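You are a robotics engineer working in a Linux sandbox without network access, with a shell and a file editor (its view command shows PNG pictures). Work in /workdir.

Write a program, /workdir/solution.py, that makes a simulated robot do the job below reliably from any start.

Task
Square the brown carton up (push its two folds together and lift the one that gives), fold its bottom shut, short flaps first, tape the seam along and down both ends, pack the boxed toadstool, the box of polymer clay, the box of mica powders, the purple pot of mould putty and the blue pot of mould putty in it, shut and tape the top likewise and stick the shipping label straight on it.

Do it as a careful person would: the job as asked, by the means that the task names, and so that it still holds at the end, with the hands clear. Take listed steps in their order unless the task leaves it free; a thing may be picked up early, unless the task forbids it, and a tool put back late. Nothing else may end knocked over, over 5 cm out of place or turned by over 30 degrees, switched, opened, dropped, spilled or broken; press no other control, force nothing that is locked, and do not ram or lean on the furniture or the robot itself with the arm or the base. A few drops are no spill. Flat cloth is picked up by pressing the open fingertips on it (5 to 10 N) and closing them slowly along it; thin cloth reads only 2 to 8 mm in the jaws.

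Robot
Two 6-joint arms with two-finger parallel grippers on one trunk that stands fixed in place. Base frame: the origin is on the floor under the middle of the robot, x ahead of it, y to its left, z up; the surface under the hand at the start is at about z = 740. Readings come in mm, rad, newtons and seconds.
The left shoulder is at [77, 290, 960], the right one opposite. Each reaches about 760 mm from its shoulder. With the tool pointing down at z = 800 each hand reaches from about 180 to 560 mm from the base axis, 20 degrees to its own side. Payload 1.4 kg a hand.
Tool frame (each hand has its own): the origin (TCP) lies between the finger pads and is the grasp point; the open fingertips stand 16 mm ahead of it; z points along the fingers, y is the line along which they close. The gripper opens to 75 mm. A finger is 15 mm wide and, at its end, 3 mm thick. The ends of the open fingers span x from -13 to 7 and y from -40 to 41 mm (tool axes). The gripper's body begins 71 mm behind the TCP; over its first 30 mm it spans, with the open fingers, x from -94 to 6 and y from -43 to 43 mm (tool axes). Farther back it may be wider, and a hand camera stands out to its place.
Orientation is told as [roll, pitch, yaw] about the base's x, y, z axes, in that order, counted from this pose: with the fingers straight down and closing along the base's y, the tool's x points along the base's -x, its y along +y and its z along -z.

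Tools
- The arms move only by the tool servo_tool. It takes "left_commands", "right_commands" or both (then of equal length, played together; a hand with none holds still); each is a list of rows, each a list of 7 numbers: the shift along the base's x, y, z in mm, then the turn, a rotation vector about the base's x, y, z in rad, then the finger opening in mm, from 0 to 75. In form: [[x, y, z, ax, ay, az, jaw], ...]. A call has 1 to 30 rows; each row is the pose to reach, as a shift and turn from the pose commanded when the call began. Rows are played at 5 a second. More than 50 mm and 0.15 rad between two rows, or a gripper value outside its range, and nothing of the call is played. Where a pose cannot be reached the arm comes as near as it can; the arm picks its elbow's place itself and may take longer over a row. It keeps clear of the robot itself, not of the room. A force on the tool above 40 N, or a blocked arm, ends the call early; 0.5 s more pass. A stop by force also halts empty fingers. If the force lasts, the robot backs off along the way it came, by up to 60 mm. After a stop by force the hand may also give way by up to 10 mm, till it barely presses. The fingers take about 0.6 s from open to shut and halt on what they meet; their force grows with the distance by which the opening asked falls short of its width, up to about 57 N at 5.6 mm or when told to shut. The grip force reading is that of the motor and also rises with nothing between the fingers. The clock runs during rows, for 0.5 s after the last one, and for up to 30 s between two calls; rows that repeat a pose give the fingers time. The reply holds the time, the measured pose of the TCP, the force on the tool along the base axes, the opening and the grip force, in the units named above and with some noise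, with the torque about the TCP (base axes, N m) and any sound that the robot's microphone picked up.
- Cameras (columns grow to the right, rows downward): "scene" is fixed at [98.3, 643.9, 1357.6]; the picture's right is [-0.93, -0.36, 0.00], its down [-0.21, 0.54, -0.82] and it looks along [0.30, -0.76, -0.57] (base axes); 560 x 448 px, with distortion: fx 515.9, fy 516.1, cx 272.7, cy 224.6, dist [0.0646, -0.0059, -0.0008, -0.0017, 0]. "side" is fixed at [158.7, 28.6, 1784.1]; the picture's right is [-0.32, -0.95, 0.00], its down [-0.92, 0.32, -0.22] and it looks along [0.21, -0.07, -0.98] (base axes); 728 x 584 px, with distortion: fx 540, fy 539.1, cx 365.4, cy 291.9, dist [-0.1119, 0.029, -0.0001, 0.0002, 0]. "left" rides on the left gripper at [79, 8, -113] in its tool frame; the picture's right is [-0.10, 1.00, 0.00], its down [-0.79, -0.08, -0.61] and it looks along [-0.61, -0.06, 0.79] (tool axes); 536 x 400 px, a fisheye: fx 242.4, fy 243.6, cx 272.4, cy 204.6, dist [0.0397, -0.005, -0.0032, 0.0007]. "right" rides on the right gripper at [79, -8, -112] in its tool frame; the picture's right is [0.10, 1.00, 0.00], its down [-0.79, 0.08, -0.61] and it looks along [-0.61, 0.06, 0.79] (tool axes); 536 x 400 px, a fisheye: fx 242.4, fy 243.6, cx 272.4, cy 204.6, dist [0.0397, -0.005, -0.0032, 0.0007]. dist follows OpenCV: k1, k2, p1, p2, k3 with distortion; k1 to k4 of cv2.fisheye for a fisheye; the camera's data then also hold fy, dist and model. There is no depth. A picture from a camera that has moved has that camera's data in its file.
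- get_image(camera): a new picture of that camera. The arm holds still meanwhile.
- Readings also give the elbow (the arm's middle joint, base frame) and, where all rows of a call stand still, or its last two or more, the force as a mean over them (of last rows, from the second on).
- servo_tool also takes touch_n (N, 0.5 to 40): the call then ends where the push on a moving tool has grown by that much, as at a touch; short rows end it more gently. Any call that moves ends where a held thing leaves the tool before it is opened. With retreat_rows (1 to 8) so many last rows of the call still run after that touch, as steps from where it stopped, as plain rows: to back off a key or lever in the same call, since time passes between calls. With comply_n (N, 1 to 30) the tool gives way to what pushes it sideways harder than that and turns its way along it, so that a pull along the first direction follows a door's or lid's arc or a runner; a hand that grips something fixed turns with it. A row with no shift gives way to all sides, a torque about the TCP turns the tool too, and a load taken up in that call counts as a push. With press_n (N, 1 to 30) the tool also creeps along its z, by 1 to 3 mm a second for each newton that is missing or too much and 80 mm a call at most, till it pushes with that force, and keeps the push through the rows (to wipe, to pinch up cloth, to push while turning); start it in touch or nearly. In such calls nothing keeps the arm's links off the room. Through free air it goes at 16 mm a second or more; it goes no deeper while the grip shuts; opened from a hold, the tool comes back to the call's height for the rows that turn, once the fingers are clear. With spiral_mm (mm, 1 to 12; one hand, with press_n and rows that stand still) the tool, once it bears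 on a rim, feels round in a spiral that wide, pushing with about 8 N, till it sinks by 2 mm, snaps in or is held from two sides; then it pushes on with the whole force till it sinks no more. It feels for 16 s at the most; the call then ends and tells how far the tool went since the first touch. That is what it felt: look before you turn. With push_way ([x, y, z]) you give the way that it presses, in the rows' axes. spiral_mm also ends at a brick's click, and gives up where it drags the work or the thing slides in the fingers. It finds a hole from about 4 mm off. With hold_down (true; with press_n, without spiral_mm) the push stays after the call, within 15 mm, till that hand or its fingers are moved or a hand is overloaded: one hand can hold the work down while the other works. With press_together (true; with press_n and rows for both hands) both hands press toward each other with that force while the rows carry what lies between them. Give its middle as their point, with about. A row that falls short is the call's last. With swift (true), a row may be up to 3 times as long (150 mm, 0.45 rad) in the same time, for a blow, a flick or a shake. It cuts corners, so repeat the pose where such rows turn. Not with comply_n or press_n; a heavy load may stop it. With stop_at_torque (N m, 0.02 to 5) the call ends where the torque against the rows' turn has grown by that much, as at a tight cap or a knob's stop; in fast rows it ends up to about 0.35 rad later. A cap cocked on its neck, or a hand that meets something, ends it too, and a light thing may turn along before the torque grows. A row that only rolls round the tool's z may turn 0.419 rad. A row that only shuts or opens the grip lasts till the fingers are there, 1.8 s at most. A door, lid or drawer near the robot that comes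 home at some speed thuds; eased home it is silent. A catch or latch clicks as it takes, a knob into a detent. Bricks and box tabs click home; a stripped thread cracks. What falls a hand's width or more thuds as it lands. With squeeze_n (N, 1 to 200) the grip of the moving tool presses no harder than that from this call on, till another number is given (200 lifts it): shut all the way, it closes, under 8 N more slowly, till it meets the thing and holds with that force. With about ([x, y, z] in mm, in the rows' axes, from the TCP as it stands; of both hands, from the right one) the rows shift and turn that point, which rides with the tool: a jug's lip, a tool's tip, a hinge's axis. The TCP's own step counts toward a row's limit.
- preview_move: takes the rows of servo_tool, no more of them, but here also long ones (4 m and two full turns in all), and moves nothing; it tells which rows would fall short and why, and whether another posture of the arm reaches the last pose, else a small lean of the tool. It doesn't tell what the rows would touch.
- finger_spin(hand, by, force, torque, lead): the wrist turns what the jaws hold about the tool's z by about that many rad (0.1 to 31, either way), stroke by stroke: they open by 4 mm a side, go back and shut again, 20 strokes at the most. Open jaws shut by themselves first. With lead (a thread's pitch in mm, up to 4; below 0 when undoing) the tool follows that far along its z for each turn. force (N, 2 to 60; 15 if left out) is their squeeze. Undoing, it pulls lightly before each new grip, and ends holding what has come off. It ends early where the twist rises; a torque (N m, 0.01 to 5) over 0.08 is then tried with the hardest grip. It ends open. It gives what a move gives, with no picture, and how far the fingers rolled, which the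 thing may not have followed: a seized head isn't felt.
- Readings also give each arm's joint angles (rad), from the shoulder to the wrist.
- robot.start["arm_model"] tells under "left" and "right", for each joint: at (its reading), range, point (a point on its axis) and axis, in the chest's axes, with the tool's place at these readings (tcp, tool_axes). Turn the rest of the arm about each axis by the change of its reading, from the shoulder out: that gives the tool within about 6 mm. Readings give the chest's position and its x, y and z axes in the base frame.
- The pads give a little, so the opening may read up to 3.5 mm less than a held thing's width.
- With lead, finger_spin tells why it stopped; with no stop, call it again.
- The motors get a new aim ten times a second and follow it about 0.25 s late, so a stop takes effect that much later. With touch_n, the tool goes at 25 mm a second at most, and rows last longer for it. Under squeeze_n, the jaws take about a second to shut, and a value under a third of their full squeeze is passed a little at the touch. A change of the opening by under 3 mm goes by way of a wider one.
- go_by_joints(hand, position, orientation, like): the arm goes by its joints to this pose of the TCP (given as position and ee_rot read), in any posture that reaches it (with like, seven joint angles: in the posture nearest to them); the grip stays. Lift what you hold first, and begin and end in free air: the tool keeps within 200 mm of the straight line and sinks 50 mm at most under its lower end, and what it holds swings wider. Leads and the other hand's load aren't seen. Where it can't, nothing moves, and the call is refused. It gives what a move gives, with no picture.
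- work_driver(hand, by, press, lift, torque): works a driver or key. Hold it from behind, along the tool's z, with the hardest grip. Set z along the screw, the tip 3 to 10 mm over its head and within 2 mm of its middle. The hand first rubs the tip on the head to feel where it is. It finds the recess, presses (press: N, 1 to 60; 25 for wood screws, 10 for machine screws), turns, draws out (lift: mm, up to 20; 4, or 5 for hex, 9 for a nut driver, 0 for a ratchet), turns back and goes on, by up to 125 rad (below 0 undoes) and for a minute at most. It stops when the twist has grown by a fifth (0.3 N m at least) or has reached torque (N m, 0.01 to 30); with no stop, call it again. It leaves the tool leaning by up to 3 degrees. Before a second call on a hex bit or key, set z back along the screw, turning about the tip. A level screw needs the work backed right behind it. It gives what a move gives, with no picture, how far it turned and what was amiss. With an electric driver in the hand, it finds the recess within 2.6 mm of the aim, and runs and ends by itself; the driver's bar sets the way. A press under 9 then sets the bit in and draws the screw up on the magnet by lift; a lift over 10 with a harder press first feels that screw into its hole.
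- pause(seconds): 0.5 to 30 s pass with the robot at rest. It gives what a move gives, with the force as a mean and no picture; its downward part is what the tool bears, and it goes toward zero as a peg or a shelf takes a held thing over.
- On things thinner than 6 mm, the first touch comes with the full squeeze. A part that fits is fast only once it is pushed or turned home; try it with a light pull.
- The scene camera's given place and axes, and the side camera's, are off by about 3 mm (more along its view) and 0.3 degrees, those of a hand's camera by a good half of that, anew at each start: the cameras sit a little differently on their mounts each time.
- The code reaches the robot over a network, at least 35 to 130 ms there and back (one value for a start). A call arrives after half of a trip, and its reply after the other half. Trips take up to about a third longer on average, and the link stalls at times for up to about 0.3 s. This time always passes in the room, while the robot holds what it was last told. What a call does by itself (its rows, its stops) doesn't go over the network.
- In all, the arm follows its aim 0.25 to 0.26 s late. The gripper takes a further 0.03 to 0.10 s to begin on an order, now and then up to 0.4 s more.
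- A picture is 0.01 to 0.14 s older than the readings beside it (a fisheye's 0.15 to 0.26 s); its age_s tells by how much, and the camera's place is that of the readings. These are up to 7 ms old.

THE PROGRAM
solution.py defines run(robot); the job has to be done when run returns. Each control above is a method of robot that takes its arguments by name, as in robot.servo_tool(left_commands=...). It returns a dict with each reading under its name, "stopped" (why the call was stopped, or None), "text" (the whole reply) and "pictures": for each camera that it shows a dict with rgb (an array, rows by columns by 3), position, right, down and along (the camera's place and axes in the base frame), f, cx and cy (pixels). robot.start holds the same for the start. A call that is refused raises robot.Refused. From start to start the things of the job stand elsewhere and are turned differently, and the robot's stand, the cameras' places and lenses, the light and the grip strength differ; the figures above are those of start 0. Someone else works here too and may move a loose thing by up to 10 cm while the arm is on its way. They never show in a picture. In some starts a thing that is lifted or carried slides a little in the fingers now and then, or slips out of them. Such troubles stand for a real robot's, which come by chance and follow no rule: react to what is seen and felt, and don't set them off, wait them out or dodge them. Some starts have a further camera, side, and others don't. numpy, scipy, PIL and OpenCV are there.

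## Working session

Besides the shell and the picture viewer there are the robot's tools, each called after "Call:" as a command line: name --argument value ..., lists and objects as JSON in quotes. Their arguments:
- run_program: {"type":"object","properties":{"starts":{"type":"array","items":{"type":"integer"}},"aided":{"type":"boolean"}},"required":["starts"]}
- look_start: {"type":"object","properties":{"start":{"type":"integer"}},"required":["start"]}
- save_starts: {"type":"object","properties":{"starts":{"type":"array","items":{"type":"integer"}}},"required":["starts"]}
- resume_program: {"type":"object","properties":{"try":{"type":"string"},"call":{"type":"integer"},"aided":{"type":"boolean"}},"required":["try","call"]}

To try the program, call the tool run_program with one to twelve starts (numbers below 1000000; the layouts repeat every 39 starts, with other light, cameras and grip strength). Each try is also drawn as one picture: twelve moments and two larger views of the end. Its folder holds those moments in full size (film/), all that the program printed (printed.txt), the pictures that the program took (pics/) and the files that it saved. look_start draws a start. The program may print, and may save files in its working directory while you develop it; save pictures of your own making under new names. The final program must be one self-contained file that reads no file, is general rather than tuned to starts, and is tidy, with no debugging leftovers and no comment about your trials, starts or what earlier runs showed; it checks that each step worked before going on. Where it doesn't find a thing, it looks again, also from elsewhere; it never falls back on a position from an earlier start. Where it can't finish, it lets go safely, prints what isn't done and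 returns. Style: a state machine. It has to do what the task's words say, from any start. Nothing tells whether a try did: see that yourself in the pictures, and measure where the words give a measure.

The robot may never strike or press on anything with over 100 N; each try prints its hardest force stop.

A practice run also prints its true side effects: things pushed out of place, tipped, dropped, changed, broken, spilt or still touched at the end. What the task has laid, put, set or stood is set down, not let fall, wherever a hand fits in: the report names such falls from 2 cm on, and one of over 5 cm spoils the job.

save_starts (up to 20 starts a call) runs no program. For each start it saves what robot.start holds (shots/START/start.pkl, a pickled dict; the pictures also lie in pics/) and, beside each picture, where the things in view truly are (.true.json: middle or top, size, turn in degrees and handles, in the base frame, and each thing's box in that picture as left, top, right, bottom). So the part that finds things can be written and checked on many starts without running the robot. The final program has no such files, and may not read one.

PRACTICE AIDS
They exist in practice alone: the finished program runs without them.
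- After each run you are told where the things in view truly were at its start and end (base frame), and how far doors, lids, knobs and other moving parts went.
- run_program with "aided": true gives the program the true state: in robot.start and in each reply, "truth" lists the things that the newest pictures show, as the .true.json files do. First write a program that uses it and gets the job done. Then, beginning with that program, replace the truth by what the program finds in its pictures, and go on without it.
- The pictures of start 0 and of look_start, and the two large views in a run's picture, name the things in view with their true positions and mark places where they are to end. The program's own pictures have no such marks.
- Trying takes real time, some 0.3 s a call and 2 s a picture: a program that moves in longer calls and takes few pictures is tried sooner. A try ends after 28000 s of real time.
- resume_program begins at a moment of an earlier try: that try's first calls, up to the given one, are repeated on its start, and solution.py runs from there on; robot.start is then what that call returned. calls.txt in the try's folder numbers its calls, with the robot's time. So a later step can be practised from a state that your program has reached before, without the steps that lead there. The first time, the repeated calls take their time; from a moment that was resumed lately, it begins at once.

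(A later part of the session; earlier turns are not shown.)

```bash
cd /workdir && sed -n 710,962p src/50_job.py; cat dev/debug.py
```

```text
        self.go(right, *roller(-150, -60)[:2], 0, speed=150)
        right.steer(PAD)
        if not self.see_load(right, right):
            raise Trouble("the tape gun has slipped")
        right.steer(PAD + (Gun.ROLLER - right.load.point) @ right.load.axes)
        if not roll((-140, -62, 0), (-120, -62, 0), (-117, -62, 5), (-117, -62, 5), (-117, -6, 5, -0.7)):
            move({right: [roller(-165, 35)]}, speed=60)
            raise Trouble("the tape does not take")
        roll((-115, 4, 3, -0.5), (-108, 11, 1.3), (-98, 12, 0.7, 1.5), (-90, 13, 0.7, 6), (-60, 13, 0.7, 6))
        move({left: [pushing(NO_PUSH), (left.p + 30 * Z + 20 * t,)]})
        beside = top + 50 * t + 58 * n + 5 * Z
        R = self.choose(left, beside, ANY_WAY, 0, (), carton.body(), passing(-60, 120), liking=-0.5 * ANY_WAY[:, 2, 2])
        self.go(left, beside + 25 * Z, R, 0)
        move({left: [(beside,), pushing(-9.5 * Z)]}, speed=50)
        along = roll((10, 13, 0.6, 6), (85, 12, 0.5, 6), (97, 12, 0.5, 5), speed=40)
        roll((102, 11, 0.5, 4), (108, 10, 0.5, 1.5))
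        for urge in (0.3, 1, 2, 3):
            roll((118, 4, urge, 0.7), (120, -8, urge, 0.4 + urge / 3))
            if right.pose()[0][2] < top[2] - 3:
                break
        depth = min(right.pose()[0][2] - top[2], -10)
        if roll((118, depth, -1, 1), (118, depth - 6, -5, 1), (118, -62, -5, 0.7)) and along:
            self.taped.add(carton.roll)
        move({right: [roller(124, -62), roller(165, -30), roller(165, 50)], left: [pushing(-9.5 * Z)]}, speed=60)
        move({left: [pushing(NO_PUSH), (left.p + 40 * Z + 30 * n,)]})
        self.lay_gun(self.gun)
        return self.inspect

    def convey(self, goal, *way):
        """Takes the carton between two fingertips on its end walls, and leads them through places (carton, across, up)."""
        start, paths = self.carton, {}
        middles = np.array([carton.origin + across * carton.frame()[2] + up * Z for carton, across, up in way])
        turns = np.array([turn(Z, carton.heading - start.heading) for carton, *_ in way])
        swept = Block(BROWN, start.origin, (217, 320, 580), turn(Z, start.heading))
        for arm in self.rig.arms:
            outs = arm.sign * turns @ start.axes[:, 0]
            tips = middles + 112 * outs
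            arm.steer(TIP)
            R = self.choose(arm, tips, ANY_WAY, 0, turns=turns,
                            liking=arm.rate(tips[:1], ANY_WAY[:, None], 0, (), [swept]) - 0.6 * ANY_WAY[:, 2, 2])
            self.go(arm, tips[0] + 23 * outs[0], R, 0)
            pushes = -4 * outs + len(self.contents) * (0.4 * Z - 0.6 * outs)
            paths[arm] = [(tips[0],), *[(p, M @ R, None, push) for p, M, push in zip(tips, turns, pushes)],
                          (), pushing(NO_PUSH), (tips[-1] + 30 * outs[-1],)]
        self.confirm(start, *self.rig.arms)
        self.rig.move(paths, speed=30)
        self.carton = goal
        return self.inspect

    def place_carton(self):
        """Brings the carton back to where the hands can work on it."""
        start, goal = self.carton, self.sited(self.carton)
        up = start.middle[2] - TABLE + 15
        return self.convey(goal, (start, 0, up), (start, 0, up + 8), (goal, 0, up + 8), (goal, 0, up))

    def turn_over(self):
        """Lifts the carton from below and beside its middle so that it rolls over, and rolls it upright on the table."""
        start = self.carton
        goal = self.sited(Carton(roll=UPRIGHT, corner=start.corner))
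        return self.convey(goal, (start, -35, 85), (start, -25, 110), (start, -10, 135), *[(start, -10, 160)] * 6,
                           (goal, -70, 160), (goal, -70, 136), (goal, -20, 130), (goal, 15, 112), (goal, 25, 88))

    # ------------------------------------------------------------ packing

    def flare_flaps(self):
        """Pulls opposite flaps apart, which makes room for a hand between them."""
        for pair in ((FAR, NEAR), (LEFT, RIGHT)):
            carton, paths, others = self.carton, {}, None
            self.stand_back(self.left)
            for arm, k in zip((self.right, self.left), pair[::-1]):
                arm.steer(TIP)
                aside = 35 * arm.sign * carton.axes[:, 0] * (k in (FAR, NEAR))
                (first, _), (touch, _), (last, out) = (carton.on_flap(k, a, 56, -7) for a in (getattr(carton, k) + 18, getattr(carton, k), -30))
                stroke = np.array([first + 35 * Z, first, last]) + aside
                R = self.choose(arm, stroke, ANY_WAY, 0, (), carton.with_flap(k, -45).looks(), others, liking=-ANY_WAY[:, 2, 2])
                others = all_of(arm.balls(arm.angles(p, R), 0) for p in stroke)
                self.go(arm, stroke[0], R, 0)
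                paths[arm] = [(stroke[1],), (touch + aside,), (stroke[2], None, None, 4 * out), (), (),
                              (stroke[1], None, None, NO_PUSH), (stroke[0],)]
            self.confirm(carton, *self.rig.arms)
            self.rig.move(paths, speed=40)
            self.carton = carton.with_flap(pair[0], -14).with_flap(pair[1], -14)
        return self.inspect

    def plan_slots(self):
        """Places along and across the carton, in the order of packing."""
        clay, toadstool, mica = sorted((item for item in self.items if not item.round), key=lambda item: item.size[0])
        pots = sorted((item for item in self.items if item.round), key=lambda item: norm(item.top - self.right.base))
        return {clay.name: (-66, 33), toadstool.name: (-61, -32), mica.name: (45, -26),
                pots[0].name: (70, 34), pots[1].name: (5, 35)}

    def grips(self, arm, item, taking, but=None):
        """For each of HOLDS on an item, the best pose of a hand and its rating."""
        inside = item.level > TABLE
        blocks = self.carton.looks() + ([b for thing in self.packed for b in thing.blocks()] if inside else self.room(but))
        offs = (0,) if item.round else (-14, -7, 0, 7, 14) if taking else (-4, 0, 4)
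        yaws = [a + b for a in (0, 180) for b in ((0,) if not item.round else range(-20, 21, 5) if inside else range(0, 180, 15))]
        yaw, off, side = np.radians([(item.heading + a, b, c) for a in yaws for b in offs for c in (-15, -8, 0, 8, 15)]).T
        axes = about(2, yaw + off) @ about(0, side) @ about(1, -np.radians(HOLDS[:, :1])) @ DOWN
        points = item.top - 10 * Z + HOLDS[:, 1:, None] * (0 if item.round else item.size[0]) * about(2, yaw)[:, :, 0]
        strokes = points.reshape(-1, 1, 3) + np.outer((0, 35, 70, 110) if inside else (0, 55), Z)
        other = self.rig.other(arm)
        score = arm.rate(strokes, axes.reshape(-1, 1, 3, 3), item.width + (7 if inside else 20), blocks, (),
                         None if inside else [part[-9:] for part in other.balls(other.angles(*other.aside))]).reshape(len(HOLDS), -1)
        score = np.minimum(score + 0.2 * inside, 0.9) - (0.3 if inside else 1) * abs(side) - abs(off)
        best = np.arange(len(HOLDS)), score.argmax(1)
        return score[best], list(zip(points[best], axes[best]))

    def transfer_plan(self, arm, takes, puts):
        """The best pair of grips to take an item and to set it down; it may be tilted a little in between."""
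        tilt, shift = np.moveaxis(abs(HOLDS[:, None] - HOLDS), -1, 0)
        score = (np.minimum.outer(takes[0], puts[0]) + 0.2 * np.add.outer(takes[0], puts[0])) / 1.4 - (tilt / 22) ** 2 - 50 * shift
        i, j = np.unravel_index(score.argmax(), score.shape)
        return Transfer(score[i, j], arm, takes[1][i], puts[1][j])

    def free_spots(self, item, arm):
        """Free places on the table for an item, the handiest for an arm first."""
        x, y = np.mgrid[200:640:15, -380:380:15].reshape(2, -1)
        spots = np.column_stack([x, y, np.full(x.shape, TABLE + 20)])
        free = gaps(spots, 0, self.around(item) + self.carton.blocks())
        good = (free > item.size[0] / 2 + 30) & (self.table.margin(spots) > 45)
        spots, cost = spots[good], (abs(norm((spots - arm.base)[:, :2]) - 400) - 2 * np.minimum(free, 110))[good]
        cost += 3 * np.maximum(norm((spots - self.rig.other(arm).base)[:, :2]) - 580, 0)
        for _ in range(8):
            if len(spots):
                spot = spots[cost.argmin()]
                spots, cost = (part[norm(spots - spot) > 50] for part in (spots, cost))
                for a in (0,) if item.round else (0, -45, 45, 90):
                    yield replace(item, x=spot[0], y=spot[1], heading=bearing(spot - arm.base) + a)

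    def way_in(self, item, slot):
        """Where to put an item next and how: into its slot, or else where a hand can take it anew for that."""
        arms = self.rig.arms
        takes, puts = ({arm: self.grips(arm, thing, thing is item, item) for arm in arms} for thing in (item, slot))
        best = max((self.transfer_plan(arm, takes[arm], puts[arm]) for arm in arms), key=lambda plan: plan.score)
        packer, goal, worth = max(arms, key=lambda arm: puts[arm][0].max()), slot, best.score + 0.25
        for spot in self.free_spots(item, packer):
            if worth > min(0.55, puts[packer][0].max()):
                break
            second = self.transfer_plan(packer, self.grips(packer, spot, True, item), puts[packer])
            for arm in arms:
                if min(second.score, takes[arm][0].max()) > worth:
                    first = self.transfer_plan(arm, takes[arm], self.grips(arm, spot, False, item))
                    if min(first.score, second.score) > worth:
                        best, goal, worth = first, spot, min(first.score, second.score)
        if worth < -0.5:
            raise Trouble(f"no grip takes the {item.name} into the carton")
        return best, goal

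    def pack(self):
        """Puts the next item into its slot, or else to where it can be taken for that."""
        item = next(item for name in self.slots for item in self.items if item.name == name)
        (along, across), (top, t, n) = self.slots[item.name], self.carton.frame()
        x, y, _ = top + along * t + across * n
        plan, goal = self.way_in(item, replace(item, x=x, y=y, heading=self.carton.heading, level=TABLE + 8))
        print(item.name, plan.arm.side, "%.2f" % plan.score, goal.top, plan.take[1][:, 2], plan.put[1][:, 2])  # DEBUG
        self.take(plan.arm, item, *plan.take)
        self.lay(plan.arm, goal, *plan.put)
        self.note(self.see(goal, self.eyes.look(plan.arm), 0.4) or goal)
        return self.inspect

    # ------------------------------------------------------------ the label

    def label_goals(self):
        """The label lengthwise on the far top flap, as the leaflet shows it, either way round."""
        top, _, n = self.carton.frame()
        x, y, level = top + 32 * n + 2 * Z
        return [Label(x, y, self.carton.heading + angle, level) for angle in (180, 0)]

    def label_hold(self, goal):
        """The pose in which the left hand holds the label down."""
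        self.left.steer(TIP)
        n = self.carton.frame()[2]
        p = goal.at(28 * X) + 12 * n
        return p, self.choose(self.left, [p, p + 30 * Z], ANY_WAY, 0, (), self.carton.body(),
                              liking=-ANY_WAY[:, :, 2] @ (0.6 * n + 0.5 * Z))

    def rate_laying(self, goal, points, axes):
        """Rates pinches on the label, given in its frame, for laying it down and sliding off it."""
        strokes = goal.at(points[:, None] + [(30, 0, 100), (0, 0, 6), (-30, 0, 14)])
        axes = goal.axes @ turn(Y, LABEL_DIP) @ axes[:, None]
        holder = self.left.balls(self.left.angles(*self.label_hold(goal)), 0)
        return np.minimum(self.right.rate(strokes[:, :1], axes, 0, self.room()),
                          self.right.rate(strokes[:, 1:], axes, 8, self.room(), self.carton.body(), holder))

    def take_label(self):
        """Pinches the label's free end and peels it off the printer."""
        arm = self.right
        printer = self.printer = self.find(self.printer)
        label = Label(printer.x, printer.y, printer.heading, TABLE + 75)
        yaw, pitch, side = np.mgrid[-75:76:5, 5:30:4, -1:2:2].reshape(3, -1)
        axes, hanging = (np.array([tool_axes(turn(Z, a) @ turn(Y, b) @ X, y=s * Z) for a, b, s in zip(yaw, slope, side)])
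                         for slope in (pitch, 0 * pitch))
        points = np.column_stack([-42 - 3 * abs(sin(yaw)), -14 * sin(yaw), 0 * yaw])
        strokes = label.at(np.stack([points - 45 * axes[:, :, 2] * (1, 1, 0), points, points + 80 * Z], 1))
        arm.steer(TIP)
        score = np.minimum(arm.rate(strokes, label.axes @ axes[:, None], 50, self.room(printer) + self.carton.blocks()),
                           np.max([self.rate_laying(goal, points, hanging) for goal in self.label_goals()], 0))
        best = (np.minimum(score, 0.7) - abs(yaw) / 200 - abs(pitch - 20) / 100).argmax()
        print("  label %.2f" % score[best], yaw[best], pitch[best], side[best])  # DEBUG
        self.stand_back(self.left)
        self.go(arm, strokes[best, 0], label.axes @ axes[best], 50)
        p = strokes[best, 1] + self.confirm(printer, arm).origin - printer.origin
        self.rig.move({arm: [(p,), ()] + jaws(0) + [(p + 90 * Z,)]}, speed=35)
        snap(self, "peeled", ("right", "scene"))  # DEBUG
        arm.carry(label, points[best], hanging[best])
        return self.lay_label

    def lay_label(self):
        """Lets the label's far end down first, and holds it with a fingertip while the fingers slide off the near end."""
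        left, right, move = self.left, self.right, self.rig.move
        right.steer(TIP)
        goal = max(self.label_goals(), key=lambda goal: self.rate_laying(goal, right.load.point[None], right.load.axes[None]))
        u, dipped = goal.axes[:, 0], goal.axes @ turn(Y, LABEL_DIP)
        self.go(right, goal.at(right.load.point) + 30 * u + 105 * Z, dipped @ right.load.axes, 0, speed=150)
        if not self.see_load(right, left, right):
            right.load = Load()
            raise Trouble("the label is not in the fingers")
        end = goal.at(right.load.point * (1, 1, 0)) + 5 * Z
        move({right: [(end + (98 - 98 * cos(a)) * u + 98 * sin(a) * Z, dipped @ right.load.axes)
                      for a in np.linspace(LABEL_DIP, 0, 5)]}, speed=30)
        snap(self, "laid", ("right", "scene"))  # DEBUG
        self.label, right.load = goal, Load()
        p, R = self.label_hold(goal)
        self.go(left, p + 30 * Z, R, 0)
        move({left: [(p + 2 * Z,), pushing(-6 * Z)]}, speed=40)
        move({right: jaws(8) + [(end - 30 * u + 8 * Z,)]}, speed=20)
        move({left: [pushing(NO_PUSH), (p + 30 * Z,)]})
        snap(self, "out", ("right", "scene"))  # DEBUG
        return self.inspect

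    def smooth_label(self):
        """Rubs the label down from its middle to both ends, with two fingertips side by side."""
        label = self.see(self.label, self.eyes.look(*self.rig.arms))
        if not label:
            self.label = None
            raise Trouble("the label is not on the carton")
        self.label, arm, choices = label, self.right, closing_along(label.axes[:, 1], 3)
        arm.steer(TIP)
        ends = label.at(np.outer((50, -50), X) + 2 * Z)
        R = self.choose(arm, ends, choices, 50, (), self.carton.body(), liking=-choices[:, 2, 2])
        self.go(arm, label.at(30 * Z), R, 16)
        for jaw in (16, 52):
            for end in ends:
                rubs = [(p, None, None, -force * Z) for p in np.linspace(ends.mean(0), end, 4) for force in (2.5, 8, 8, 2.5)]
                self.rig.move({arm: [(label.at(15 * Z), None, jaw), *rubs, pushing(NO_PUSH), (end + 15 * Z,)]}, speed=30)
        snap(self, "rubbed")  # DEBUG
        self.smoothed = True
        return self.inspect


def run(robot):
    Job(robot).run()
import pickle, time, sys, base64, zlib, io
np.set_printoptions(precision=1,suppress=True,linewidth=200)
TRUTH={}; HEARD=[]; JOB=[None]; COUNT=[0]; DRY=False; CAMS=('scene',); SUPPORT=[]; SCORES={}; HYBRID=False; FRESH={}; LINES=[]
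_print=print
def print(*a):
    if DRY: return _print(*a)
    with open('log.txt','a') as f: _print(*a,file=f)
def note(rig,reply,rows):
    if max(r[2] for r in rows)>.9: HEARD.append('strain %.2f'%max(r[2] for r in rows)); DRY and print(HEARD.pop(),sys._getframe(3).f_code.co_name,sys._getframe(3).f_lineno)
    HEARD.extend(l[7:] if l.startswith('heard') else l[:12]+l[-130:] for l in reply['text'].split('\n') if l.startswith(('heard','right hand','left hand','stopped')))
LIM=False
def rated(arm,score,R,points,turns,jaw,blocks,touched):
    if score<.3 and LIM:
        P=np.reshape(points,(-1,3))
        for p,M in zip(P,np.broadcast_to(turns@R,(len(P),3,3))): print('   z',M[:,2],'slack %.2f'%arm.slack(arm.angles(p,M)),len(blocks)); limits(arm,p,M,jaw,blocks+list(touched))
    if score<.3: print('  tight',sys._getframe(2).f_code.co_name,sys._getframe(2).f_lineno,arm.side,'%.2f'%score)
def upd(r):
    seen={}
    for t in r.get('truth',[]):
        n=t['name'].replace('brown carton ','')
        if n in seen and 'pot' in n: n+='2'
        seen[n]=t
    for n in ('right wall','back wall'):
        if n in seen and 'left wall' not in seen: seen['left wall']={'now':seen[n]['now'] if n[0]=='r' else 180-seen[n]['now']}
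    for n,t in seen.items():
        if n.startswith(('box','pot','leaflet','label printer')) and 'centre' in t and t['centre'][2]<900:
            W=TRUTH.setdefault('where',{}).setdefault(n.rstrip('2'),[]); d=min([norm(vec(*t['centre'])-w) for w in W],default=0)
            if not W or d>3: W.append(vec(*t['centre']))
            if 3<d<70: HEARD.append('MOVED %s %d'%(n.split()[-1],d))
    TRUTH.update(seen); FRESH.update(seen); return seen
def gauge(t):
    a,b=TRUTH.get('gauge',{'g':(t,t)})['g']; p=b.at((t.origin-a.origin)@a.axes)
    return replace(t,x=p[0],y=p[1],heading=t.heading+b.heading-a.heading)
def truly(guess,T=FRESH):
    if DRY: return guess
    if isinstance(guess,Gun) and 'red tape gun' in T and guess.level==TABLE:
        g=T['red tape gun']; p=vec(*g['centre'])+turn(Z,g['yaw'])@vec(37,9,0); return gauge(Gun(p[0],p[1],g['yaw']))
    if isinstance(guess,Printer) and 'shipping label' in T:
        l=T['shipping label']; return gauge(Printer(*l['centre'][:2],l['yaw']+90))
    if isinstance(guess,Label) and 'shipping label' in T:
        l=T['shipping label']; return gauge(Label(*l['centre'][:2],l['yaw']+90,l['centre'][2]))
    if isinstance(guess,Flat) and 'brown carton' in T:
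        c=T['brown carton']; m=vec(*c['centre'])-turn(Z,c['yaw']+180)@X*75; return gauge(Flat(m[0],m[1],(c['yaw']+180)%360))
    if isinstance(guess,Carton) and 'brown carton' in TRUTH:
        T=TRUTH; c=T['brown carton']; k=replace(guess,x=0,y=0,heading=(c['yaw']+180)%360,corner=T['left wall']['now'])
        if abs(c['tilt']-min(k.roll,360-k.roll))>10: return None
        m=vec(*c['centre'])+76.5*k.across*(-1 if k.roll>=180 else 1)
        end=' top flap' if k.roll>=180 else ' bottom flap'; names=('left','right')+(('front','back') if k.roll>=180 else ('back','front'))
        return gauge(replace(k,x=m[0],y=m[1],**{s:T.get(n+end,{'now':0})['now'] for s,n in zip(SIDES,names)}))
    if isinstance(guess,Item):
        c=[gauge(replace(guess,x=t['centre'][0],y=t['centre'][1],heading=guess.heading if guess.round else t['yaw'],level=t['centre'][2]-t['size'][2]/2)) for n,t in T.items() if 'size' in t and n.rstrip('2') in guess.name]
        return min(c,key=lambda t:norm(t.origin-guess.origin)) if c else None
def delta(a,b):
    if not(a and b): return '-'
    v=[a.x-b.x,a.y-b.y,(a.heading-b.heading+90)%180-90]+([getattr(a,k)-getattr(b,k) for k in('corner',*SIDES)] if isinstance(a,Carton) and isinstance(b,Carton) else [a.level-b.level])
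    return '('+','.join('%d'%round(x) for x in v)+')'
def show(k):
    return '%s%d(%d,%d,%d)c%d[%d,%d,%d,%d]'%('r',*np.round([k.roll,k.x,k.y,k.heading,k.corner,k.left,k.right,k.far,k.near])) if isinstance(k,Carton) else '(%d,%d,%d)'%(k.x,k.y,k.heading) if k else '-'
def heard():
    s='+'.join(HEARD).replace(', ',''); HEARD.clear(); return '' if DRY else s
def surveyed(job,views,support):
    open('survey.pkl','wb').write(pack_state((job,[v.raw for v in views],TRUTH),1))
    TRUTH.pop('gauge',0); t=truly(job.carton,TRUTH)
    if t: TRUTH['gauge']={'g':(t,job.carton)}
    print('survey',show(job.carton),delta(job.carton,t),'%.2f'%(support[:,0]/support[:,1].clip(1)).min(),*[delta(k,truly(k,TRUTH)) for k in job.things()[1:]],heard()); print('  ',*LINES); LINES.clear()
_View=View.__init__
def _init(s,camera,rgb,q,balls): _View(s,camera,rgb,q,balls); s.raw=(camera,rgb,q,balls)
View.__init__=_init
_look=Eyes.look
RENDER=False
def look(s,*a,**k): FRESH.clear(); return [] if DRY and not RENDER else _look(s,*a,**k)
Eyes.look=look
_locate=locate
def locate(guesses,views,scenery=(),share=.5,**k):
    thing=guesses[0]
    if DRY and not RENDER: return thing
    if len(views)>8:
        SUPPORT.clear(); got=_locate(guesses,views,scenery,share,**k); LINES.append(SUPPORT[0]); return got
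    t=truly(thing) if not k else None; SUPPORT.clear()
    got=_locate(guesses,views,scenery,share,**k)
    if got and not k and type(got)!=type(thing) or isinstance(got,Carton) and got.roll!=thing.roll: t=truly(got)
    open(f'v{COUNT[0]:03d}.pkl','wb').write(pack_state(dict(guess=thing,truth=t,got=got,k=k,scenery=scenery,views=[v.raw for v in views]),1))
    f=sys._getframe(1)
    while f.f_code.co_name in('see','<genexpr>','<listcomp>'): f=f.f_back
    print(COUNT[0],f.f_code.co_name,thing.name.split()[-1 if 'pot' not in thing.name else 0],show(t or got),'guess',delta(thing,t or got),'err',delta(got,t) if got else 'NONE',*SUPPORT,heard()); COUNT[0]+=1
    return got
def snap(job,tag,cams=None,save=False):
    if DRY: return {}
    FRESH.clear()
    for c in cams or CAMS:
        r=job.rig.robot.get_image(camera=c)
        cv2.imwrite(f's{COUNT[0]:03d}_{tag.rstrip("0123456789,-")}_{c}.png',r['pictures'][c]['rgb'][...,::-1])
    seen=FRESH; c=seen.get('brown carton')
    print(COUNT[0],tag,' '.join('%s=%.0f'%(''.join(w[0] for w in n.split()[:2]),t['now']) for n,t in sorted(seen.items()) if abs(t.get('now',0))>2.5 and n not in('back wall','right wall')), ('(%d,%d,%d|%d,%d)'%(*c['centre'],c['yaw']+180,c['tilt'])) if c else '', *['%s(%d,%d,%d)w%.0f'%(a.side[0],*np.round(a.pose()[0]-a.p),a.width) for a in job.rig.arms],heard())
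    COUNT[0]+=1
    return seen
class Counted:
    def __init__(s,robot,n,first):
        s._r=robot; s.n=n; s.start={**first,**robot.start}; s.Refused=robot.Refused; s.time=0
    def __getattr__(s,k):
        f=getattr(s._r,k)
        def g(*a,**kw):
            r=f(*a,**kw); s.n+=1; s.time=r.get('time',s.time)
            if k=='get_image': upd(r)
            return r
        return g
def pack_state(o,level=6):
    class P(pickle.Pickler):
        def persistent_id(s,x):
            if isinstance(x,Counted): return 'robot'
            if isinstance(x,type) and x.__module__==Job.__module__: return x.__name__
    b=io.BytesIO(); P(b).dump(o); return zlib.compress(b.getvalue(),level)
def unpack_state(data,robot=None):
    class U(pickle.Unpickler):
        def persistent_load(s,k): return robot if k=='robot' else globals()[k]
    return U(io.BytesIO(zlib.decompress(data))).load()
def checkpoint(job,name):
    n=job.rig.robot.n; print('CK',n,name,'t=%d'%job.rig.robot.time)
    if not DRY: open(f'ck_{n}.pkl','wb').write(pack_state((job,name,n,TRUTH,COUNT[0])))
def begin(robot):
    robot=Counted(robot,0,{})
    if 'STATE' in globals():
        job,name,robot.n,T,COUNT[0]=unpack_state(base64.b64decode(STATE),robot); TRUTH.update(T)
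    else:
        upd(robot.start); job=Job(robot); name='survey'
    JOB[0]=job
    return job,name
def troubled(job,e):
    import traceback; print('TROUBLE',[(f.name,f.lineno) for f in traceback.extract_tb(e.__traceback__)[1:]],heard(),*LINES); LINES.clear(); snap(job,'trouble')
def stepped(job,state):
    name=state.__name__ if state else None
    if name!='inspect': checkpoint(job,name)
    if DRY==False and LAST and job.visits[name]>=job.visits0[name]+3 and name not in('inspect','pack','recover'): return None
    if name==LAST or name=='recover' and (DRY or job.visits['recover']>=MAXREC): return None
    return state
def run(robot):
    job,name=begin(robot); job.visits['recover']=0; job.visits0=Counter(job.visits)
    if (FIRST or name)!='survey': Job.survey=getattr(Job,FIRST or name)
    job.run()
def limits(arm,p,R,jaw,blocks,rise=(0,)):
    out=[]
    for h in rise:
        c,r=arm.balls(arm.angles(p+h*Z,R),jaw); w=arm.room_wanted(); hb=arm.hand_balls(jaw)
        for j,b in enumerate(blocks):
            g=b.distance(c)-r; i=(g/w).argmin(); out.append((round(g[i]/w[i],2),round(g[i],1),h,b.colour,j,hb[i].round().tolist() if i<len(hb) else i-len(hb)))
    print('   limits',*[str(o).replace('np.float64','') for o in sorted(out,key=lambda o:o[0])[:3]])
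Rig.squeeze=200
VERB=False
def flap_log(job,arm,bent,k,angle,force):
    d=arm.pose()[0]-bent.on_flap(k,0,0)[0]; i=-d@bent.side(k)[1]
    if not DRY: HEARD.append('%d:%d/%d/%.1f'%(angle,np.degrees(np.arctan2(i,d[2]))+6,np.hypot(i,d[2]),force))
Job.doubted={}
```

```bash
cd /workdir && cat src/20_arm.py
```

```text
# ---------------------------------------------------------------- the arms

TIP, PAD = vec(-3, 0, 16), vec(-3, 0, 4)
FULL_SQUEEZE = 200
# The hand as balls (x, y, z, radius) in the tool frame; a finger's y counts from its inner face.
FINGER = np.array([(-8, 2, 14, 2), (2, 2, 14, 2), (0, 3, 0, 4), (-1, 5, -15, 5), (-4, 8, -32, 8), (-8, 12, -54, 12),
                   (-20, 3, 1, 4), (-33, 4, -13, 5), (-46, 6, -28, 7), (-62, 10, -44, 10), (-83, 12, -57, 12),
                   (-18, 6, -20, 7), (-25, 10, -40, 10), (-45, 12, -55, 12)], float)
PALM = np.array([(x, y, -76, 12) for x in (-83, -58, -32, -6) for y in (-30, 30)]
                + [(-83, 0, -76, 12), (-6, 0, -76, 12), (-88, 0, -97, 12), (-45, 0, -105, 29), (-45, 0, -140, 29),
                   (-44, 0, -170, 29), (84, 8, -119, 16)] + [(x, 3 + x / 14, -121, 7) for x in range(-6, 66, 11)], float)
# What a hand carries: the thing as it lay, the point and the tool's axes of the grip in the thing's frame, and in the
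# tool frame its mass (kg), where that acts, and its shape as balls.
Load = namedtuple("Load", "thing point axes mass middle balls", defaults=(None, None, None, 0.0, TIP, np.zeros((0, 4))))


class Arm:
    """One soft arm: its calibration, its shape, and the pose that it was last sent to."""
    FRICTION = vec(4, 10, 9, 7, 8, 7) / 1000
    STIFFNESS = vec(80, 80, 80, 10, 10, 10)
    FLEX = vec(0, 0.9, 0.9, 4.6, 4, 4) / 1000
    PLAY = vec(2.5, 0.6, 0.3, 0.3, 1.3, 1) / 1000
    idle = astray = False

    def __init__(self, start, side):
        self.side = side
        self.chain = self.nominal = Chain(start, side)
        self.sign, self.base = self.chain.sign, self.chain.base
        self.aside = vec(310, 470 * self.sign, 1080), turn(Z, 35 * self.sign) @ turn(Y, -40) @ DOWN
        self.offset, self.way = np.zeros(6), np.zeros(6)
        self.load, self.point = Load(), TIP
        self.read(start)
        self.jaw, self.sent = self.width, self.read_pose
        self.rest_where_it_is()

    def read(self, reply):
        s = self.side
        self.q = np.array(reply[s + "_joint angles"])[Chain.JOINTS]
        self.read_pose = (np.array(reply[s + "_position"]),
                          Rotation.from_euler("xyz", reply[s + "_ee_rot"]).as_matrix() @ DOWN)
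        self.force = np.array(reply[s + "_contact_force"])
        self.width = reply[s + "_grip_width"]

    def rest_where_it_is(self):
        self.push = NO_PUSH
        self.aim = self.true_angles()
        self.p, self.R = self.pose()

    def calibrate(self, error):
        """Takes over the offsets of the six joints and the errors of the base."""
        self.aim = self.aim + error[:6] - self.offset
        self.offset, self.chain = error[:6], self.nominal.moved(error[6:])
        self.p, self.R = self.pose(self.aim)

    def torques(self, q, push):
        """Joint torques (N m) from the arm's own weight, and from its load and from what it pushes on."""
        p, R, o, axes = self.chain.forward(q)
        middles = np.array([(o[1] + o[2]) / 2, (o[2] + o[3]) / 2, (o[3] + o[4]) / 2, o[5], p + R @ vec(-44, 0, -100),
                            p + R @ self.load.middle, p + R @ self.point])
        forces = np.vstack([np.outer([1.3, 1.0, 0.45, 0.4, 0.6, self.load.mass], -9.8 * Z), -push])
        each = (np.cross(middles[:, None] - o, forces[:, None]) * axes).sum(-1) / 1000
        return np.tril(each[:5], 1).sum(0), each[5:].sum(0)

    def true_angles(self):
        return self.q + self.offset + self.FLEX * sum(self.torques(self.q, self.push)) - self.PLAY * self.way

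    def pose(self, q=None):
        """Where the steered point truly is, and the tool's axes."""
        p, R = self.chain.forward(self.true_angles() if q is None else q)[:2]
        return p + R @ self.point, R

    def lag(self):
        return self.p - self.pose()[0]

    def steer(self, point):
        """Make this point of the tool frame the one that waypoints refer to."""
        self.p, self.point = self.p + self.R @ (point - self.point), point

    def steer_upper_tip(self, R, jaw):
        """Steers the fingertip that is foremost when the hand leans out to its own side."""
        self.steer(vec(5 if R[2, 0] < -0.02 else -3, -self.sign * (jaw / 2 + 3), 16))

    def carry(self, thing, point, axes):
        """From now on a thing is in the hand; the steered point and the tool's axes are given in the thing's frame."""
        balls = np.column_stack([self.point + (thing.balls[:, :3] - point) @ axes, thing.balls[:, 3]])
        self.load = Load(thing, point, axes, thing.mass, self.point + (thing.balance - point) @ axes, balls)

    def held(self):
        """The thing in the hand, as it hangs there."""
        p, R = self.pose()
        posture = R @ self.load.axes.T
        x, y, level = p - posture @ self.load.point
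        return replace(self.load.thing, x=x, y=y, heading=0, level=level, posture=posture)

    def angles(self, p, R):
        return self.chain.inverse(p - R @ self.point, R)

    def slack(self, q):
        return self.chain.slack(q - self.offset)

    def eased(self, p, R):
        """The tool's axes, tilted no more than it takes to reach a place."""
        return NUDGES[np.minimum(self.slack(self.angles(p, NUDGES @ R)), 0).argmax()] @ R

    def strain(self, q, push):
        """How far a push bends the arm; from 1 on, the robot takes it for blocked at the end of a call."""
        p, R = self.chain.forward(np.array([q, q - self.torques(q, push)[1] / self.STIFFNESS]))[:2]
        return max(norm(p[0] - p[1]) / 100, norm(rotvec(R[0] @ R[1].T)) / 0.3)

    def command(self, q, push):
        """The pose to send so that the arm truly comes to these angles and pushes there with that force."""
        self.way = np.clip(self.way + (q - self.aim) / 0.004, -1, 1)
        self.aim = q
        own, outer = self.torques(q, push)
        q = q - self.offset - self.FLEX * (own + outer) + (self.FRICTION + self.PLAY) * self.way - outer / self.STIFFNESS
        return self.nominal.forward(np.clip(q, self.chain.low - 0.02, self.chain.high + 0.02))[:2]

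    def hand_balls(self, jaw):
        finger = FINGER + vec(0, jaw / 2, 0, 0)
        return np.vstack([finger, finger * vec(1, -1, 1, 1), PALM * vec(1, self.sign, 1, 1), self.load.balls])

    def balls(self, q=None, jaw=None):
        """Centres and radii of balls that fill the hand, its load and the arm."""
        p, R, o, axes = self.chain.forward(self.aim if q is None else q)
        hand = self.hand_balls(self.width if jaw is None else jaw)
        shoulder, elbow, pitch, wrist = np.moveaxis(o[..., 1:5, :], -2, 0)
        side = self.sign * axes[..., 4, :]
        crank = elbow + 0.24 * np.cross(pitch - elbow, axes[..., 2, :])
        limb = ([(wrist + 62 * side, 39), ((wrist + pitch) / 2 + 35 * side, 38), (pitch, 42), (elbow, 48)]
                + [(crank + t * (pitch - crank), 36) for t in (0, 0.2, 0.4, 0.6, 0.8)]
                + [(shoulder + t * (elbow - shoulder), 38) for t in (0.55, 0.78)])
        centres = np.concatenate([p[..., None, :] + hand[:, :3] @ np.swapaxes(R, -1, -2),
                                  np.stack([c for c, _ in limb], -2)], -2)
        return centres, np.r_[hand[:, 3], [r for _, r in limb]]

    def room_wanted(self):
        """The gap that each ball should keep: little at the fingertips, whose place is best known."""
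        hand = self.hand_balls(0)
        return np.r_[np.clip(0.15 * norm(hand[:, :3] - self.point), 3, 16), np.full(11, 22)]

    def rate(self, points, axes, jaw, blocks, touched=(), others=None):
        """Rates strokes, given as points (T, 3) or (N, T, 3) and tool axes (N, T, 3, 3): 1 is roomy, 0 just possible.

        The balls at the steered point may meet the touched blocks. others are balls (T, M, 3) with their radii."""
        q = self.angles(points, axes)
        score = self.slack(q).min(-1) / 0.25
        able = np.flatnonzero(score > 0)
        score[score <= 0] -= 100
        if len(able):
            centres, radii = self.balls(q[able], jaw)
            wanted = self.room_wanted()
            gap = gaps(centres, radii, blocks)
            far = wanted > 3
            gap[..., far] = np.minimum(gap[..., far], gaps(centres[..., far, :], radii[far], touched))
            if others is not None:
                gap = np.minimum(gap, gaps_between(centres, radii, *others) - 12)
            score[able] = np.minimum(score[able], (gap / wanted).min((-1, -2)))
        return np.minimum(score, 0.9 + 0.1 * score)

    def route(self, goal, jaw, blocks, others):
        """Joint angles to pass on the way to a goal so that the arm keeps clear; None if there are none."""
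        start, steps = self.aim, np.linspace(0, 1, 9)[:, None]
        weights = vec(450, 450, 400, 260, 200, 120)

        def gap(q):
            centres, radii = self.balls(q, jaw)
            return np.minimum(gaps(centres, radii, blocks), gaps_between(centres, radii, *others) - 12)

        at_ends = gap(np.array([start, goal]))

        def cost(vias):
            nodes = np.concatenate([np.tile(start, (len(vias), 1, 1)), vias, np.tile(goal, (len(vias), 1, 1))], 1)
            legs = np.diff(nodes, axis=1)
            q = (nodes[:, :-1, None] + steps * legs[:, :, None]).reshape(len(vias), -1, 6)
            wanted = np.minimum(at_ends[0] + 0.1 * norm((q - start) * weights)[..., None] - 2,
                                at_ends[1] + 0.1 * norm((q - goal) * weights)[..., None] - 2)
            lack = np.maximum(np.minimum(wanted, 28) - gap(q), 0).max(-1)
            wrist = self.chain.forward(q)[2][..., 4, :] - self.base
            overhead = np.maximum(np.maximum(150 - norm(wrist[..., :2]), wrist[..., 2] - 370), 0)
            return norm(legs * weights).sum(-1) + 60 * lack.max(-1) + (10 * lack + 5 * overhead).sum(-1), lack.max(-1)

        best = np.array([(2 * start + goal) / 3, (start + 2 * goal) / 3])
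        (least,), (lack,) = cost(best[None])
        ends = [self.pose(q) for q in (start, goal)]
        for attempt, spread in enumerate((110, 80, 50, 30, 20, 150, 60, 30, 15)):
            if lack < 1 or (attempt == 5 and lack < 12):
                break
            vias = best + RANDOM.normal(size=(50, 2, 6)) * spread / weights * (RANDOM.random((50, 2, 1)) < 0.8)
            if attempt == 0:
                raised = [[self.angles(p + up * Z - back * R[:, 2], R) for p, R in ends]
                          for up in (0, 50, 100, 160, 230) for back in (0, 60, 130)]
                vias = np.concatenate([vias, raised])
            vias = np.clip(vias, self.chain.low + self.offset + vec(0, 0, 0.25, 0.1, 0.2, 0.1), self.chain.high + self.offset - 0.15)
            costs, lacks = cost(vias)
            k = costs.argmin()
            if costs[k] < least:
                best, least, lack = vias[k], costs[k], lacks[k]
        return [*best, goal] if lack < 24 else None


class Rig:
    """Both arms, moved together."""

    def __init__(self, robot):
        self.robot, self.heard, self.squeeze = robot, "", FULL_SQUEEZE
        self.left, self.right = self.arms = [Arm(robot.start, s) for s in ("left", "right")]

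    def other(self, arm):
        return self.right if arm is self.left else self.left

    def take(self, reply):
        for arm in self.arms:
            arm.read(reply)
        self.heard += "".join(line for line in reply["text"].splitlines() if line.startswith("heard"))
        return reply

    def wait(self, seconds):
        self.take(self.robot.pause(seconds=seconds))

    def move(self, paths, speed=100, spin=0.5):
        """Straight moves. paths maps arms to waypoints (place, axes, jaw, push); what is None or left out stays."""
        rows = {arm: [] for arm in paths}
        last = {arm: (arm.p, arm.R, arm.jaw, arm.push) for arm in paths}
        for i in range(max(map(len, paths.values()))):
            goals, count = {}, 1
            for arm, path in paths.items():
                given = tuple(path[min(i, len(path) - 1)]) + (None,) * 4
                goal = goals[arm] = [old if new is None else new for old, new in zip(last[arm], given)]
                goal[1] = arm.eased(*goal[:2])
                if i >= len(path) - 1:
                    goal[3] = goal[3] / max(1, arm.strain(arm.angles(*goal[:2]), goal[3]) / 0.85)
                count = max(count, math.ceil(5 * max(norm(goal[0] - last[arm][0]) / speed,
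                                                     norm(rotvec(goal[1] @ last[arm][1].T)) / spin,
                                                     norm(goal[3] - last[arm][3]) / 6)))
            for arm, (p, R, jaw, push) in goals.items():
                p0, R0, jaw0, push0 = last[arm]
                for t in np.arange(1, count + 1) / count:
                    q = arm.angles(p0 + t * (p - p0), rot(t * rotvec(R @ R0.T)) @ R0)
                    if arm.slack(q) < -0.08:
                        raise Trouble(f"the {arm.side} hand cannot reach {p.round()}")
                    rows[arm].append((q, jaw0 + t * (jaw - jaw0), push0 + t * (push - push0)))
            last = goals
        self.play(rows)

    def follow(self, arm, route, jaw, speed):
        """Takes an arm through a list of joint angles."""
        rows, q0 = [], arm.aim
        for q in route:
            count = math.ceil(5 * max(norm(arm.pose(q)[0] - arm.pose(q0)[0]) / speed, norm(q - q0) * 250 / speed, 0.1))
            rows += [(q0 + t * (q - q0), jaw if rows else arm.jaw, NO_PUSH) for t in np.arange(1, count + 1) / count]
            q0 = q
        self.play({arm: rows})

    def play(self, rows):
        """Plays rows (joint angles, jaw, push), cut into calls that the robot accepts."""
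        arms = list(rows)
        queue = list(zip(*[[arm.command(q, push) + (arm.strain(q, push), jaw) for q, jaw, push in rows[arm]]
                           for arm in arms]))
        for arm in arms:
            q, arm.jaw, arm.push = rows[arm][-1]
            (arm.p, arm.R), arm.idle = arm.pose(q), False
        fine, before = [], [arm.sent for arm in arms]
        while queue:
            steps = [(row[0] - p, rotvec(row[1] @ R.T)) for row, (p, R) in zip(queue[0], before)]
            if any(norm(shift) > 48 or norm(twist) > 0.14 for shift, twist in steps):
                queue.insert(0, [(p + shift / 2, rot(twist / 2) @ R, *row[2:])
                                 for (shift, twist), (p, R), row in zip(steps, before, queue[0])])
            else:
                fine.append(queue.pop(0))
                before = [row[:2] for row in fine[-1]]
        while fine:
            count = next((i for i, pair in enumerate(fine) if i == 30
                          or any(norm(rotvec(row[1] @ arm.sent[1].T)) > 1.2 for row, arm in zip(pair, arms))), len(fine))
            if count < len(fine):
                count = next((i for i in range(count, 0, -1) if all(row[2] < 0.8 for row in fine[i - 1])), count)
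            batch, fine = fine[:count], fine[count:]
            reply = self.take(self.robot.servo_tool(squeeze_n=self.squeeze, **{
                arm.side + "_commands": [np.r_[p - arm.sent[0], rotvec(R @ arm.sent[1].T), np.clip(jaw, 0, 75)].tolist()
                                         for p, R, _, jaw in column] for arm, column in zip(arms, zip(*batch))}))
            for arm, row in zip(arms, batch[-1]):
                arm.sent = row[:2]
            note(self, reply, batch[-1])  # DEBUG
            if reply["stopped"] or "out of reach" in reply["text"]:
                for arm in arms:
                    arm.sent, arm.astray = arm.read_pose, True
                    arm.rest_where_it_is()
                self.resync()
                raise Trouble(reply["stopped"] or "a pose is out of reach")

    def resync(self):
        """After a call that fell short, makes the poses reached the commanded ones; in tight places that has to wait."""
        for arm in self.arms:
            if arm.astray:
                reply, pose = self.take(self.robot.pause(seconds=0.5)), arm.read_pose
                with suppress(self.robot.Refused):
                    self.take(self.robot.go_by_joints(hand=arm.side, **{
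                        name: list(reply[f"{arm.side}_{reading}"])
                        for name, reading in (("position", "position"), ("orientation", "ee_rot"), ("like", "joint angles"))}))
                    arm.sent, arm.astray = pose, False
                arm.rest_where_it_is()
```

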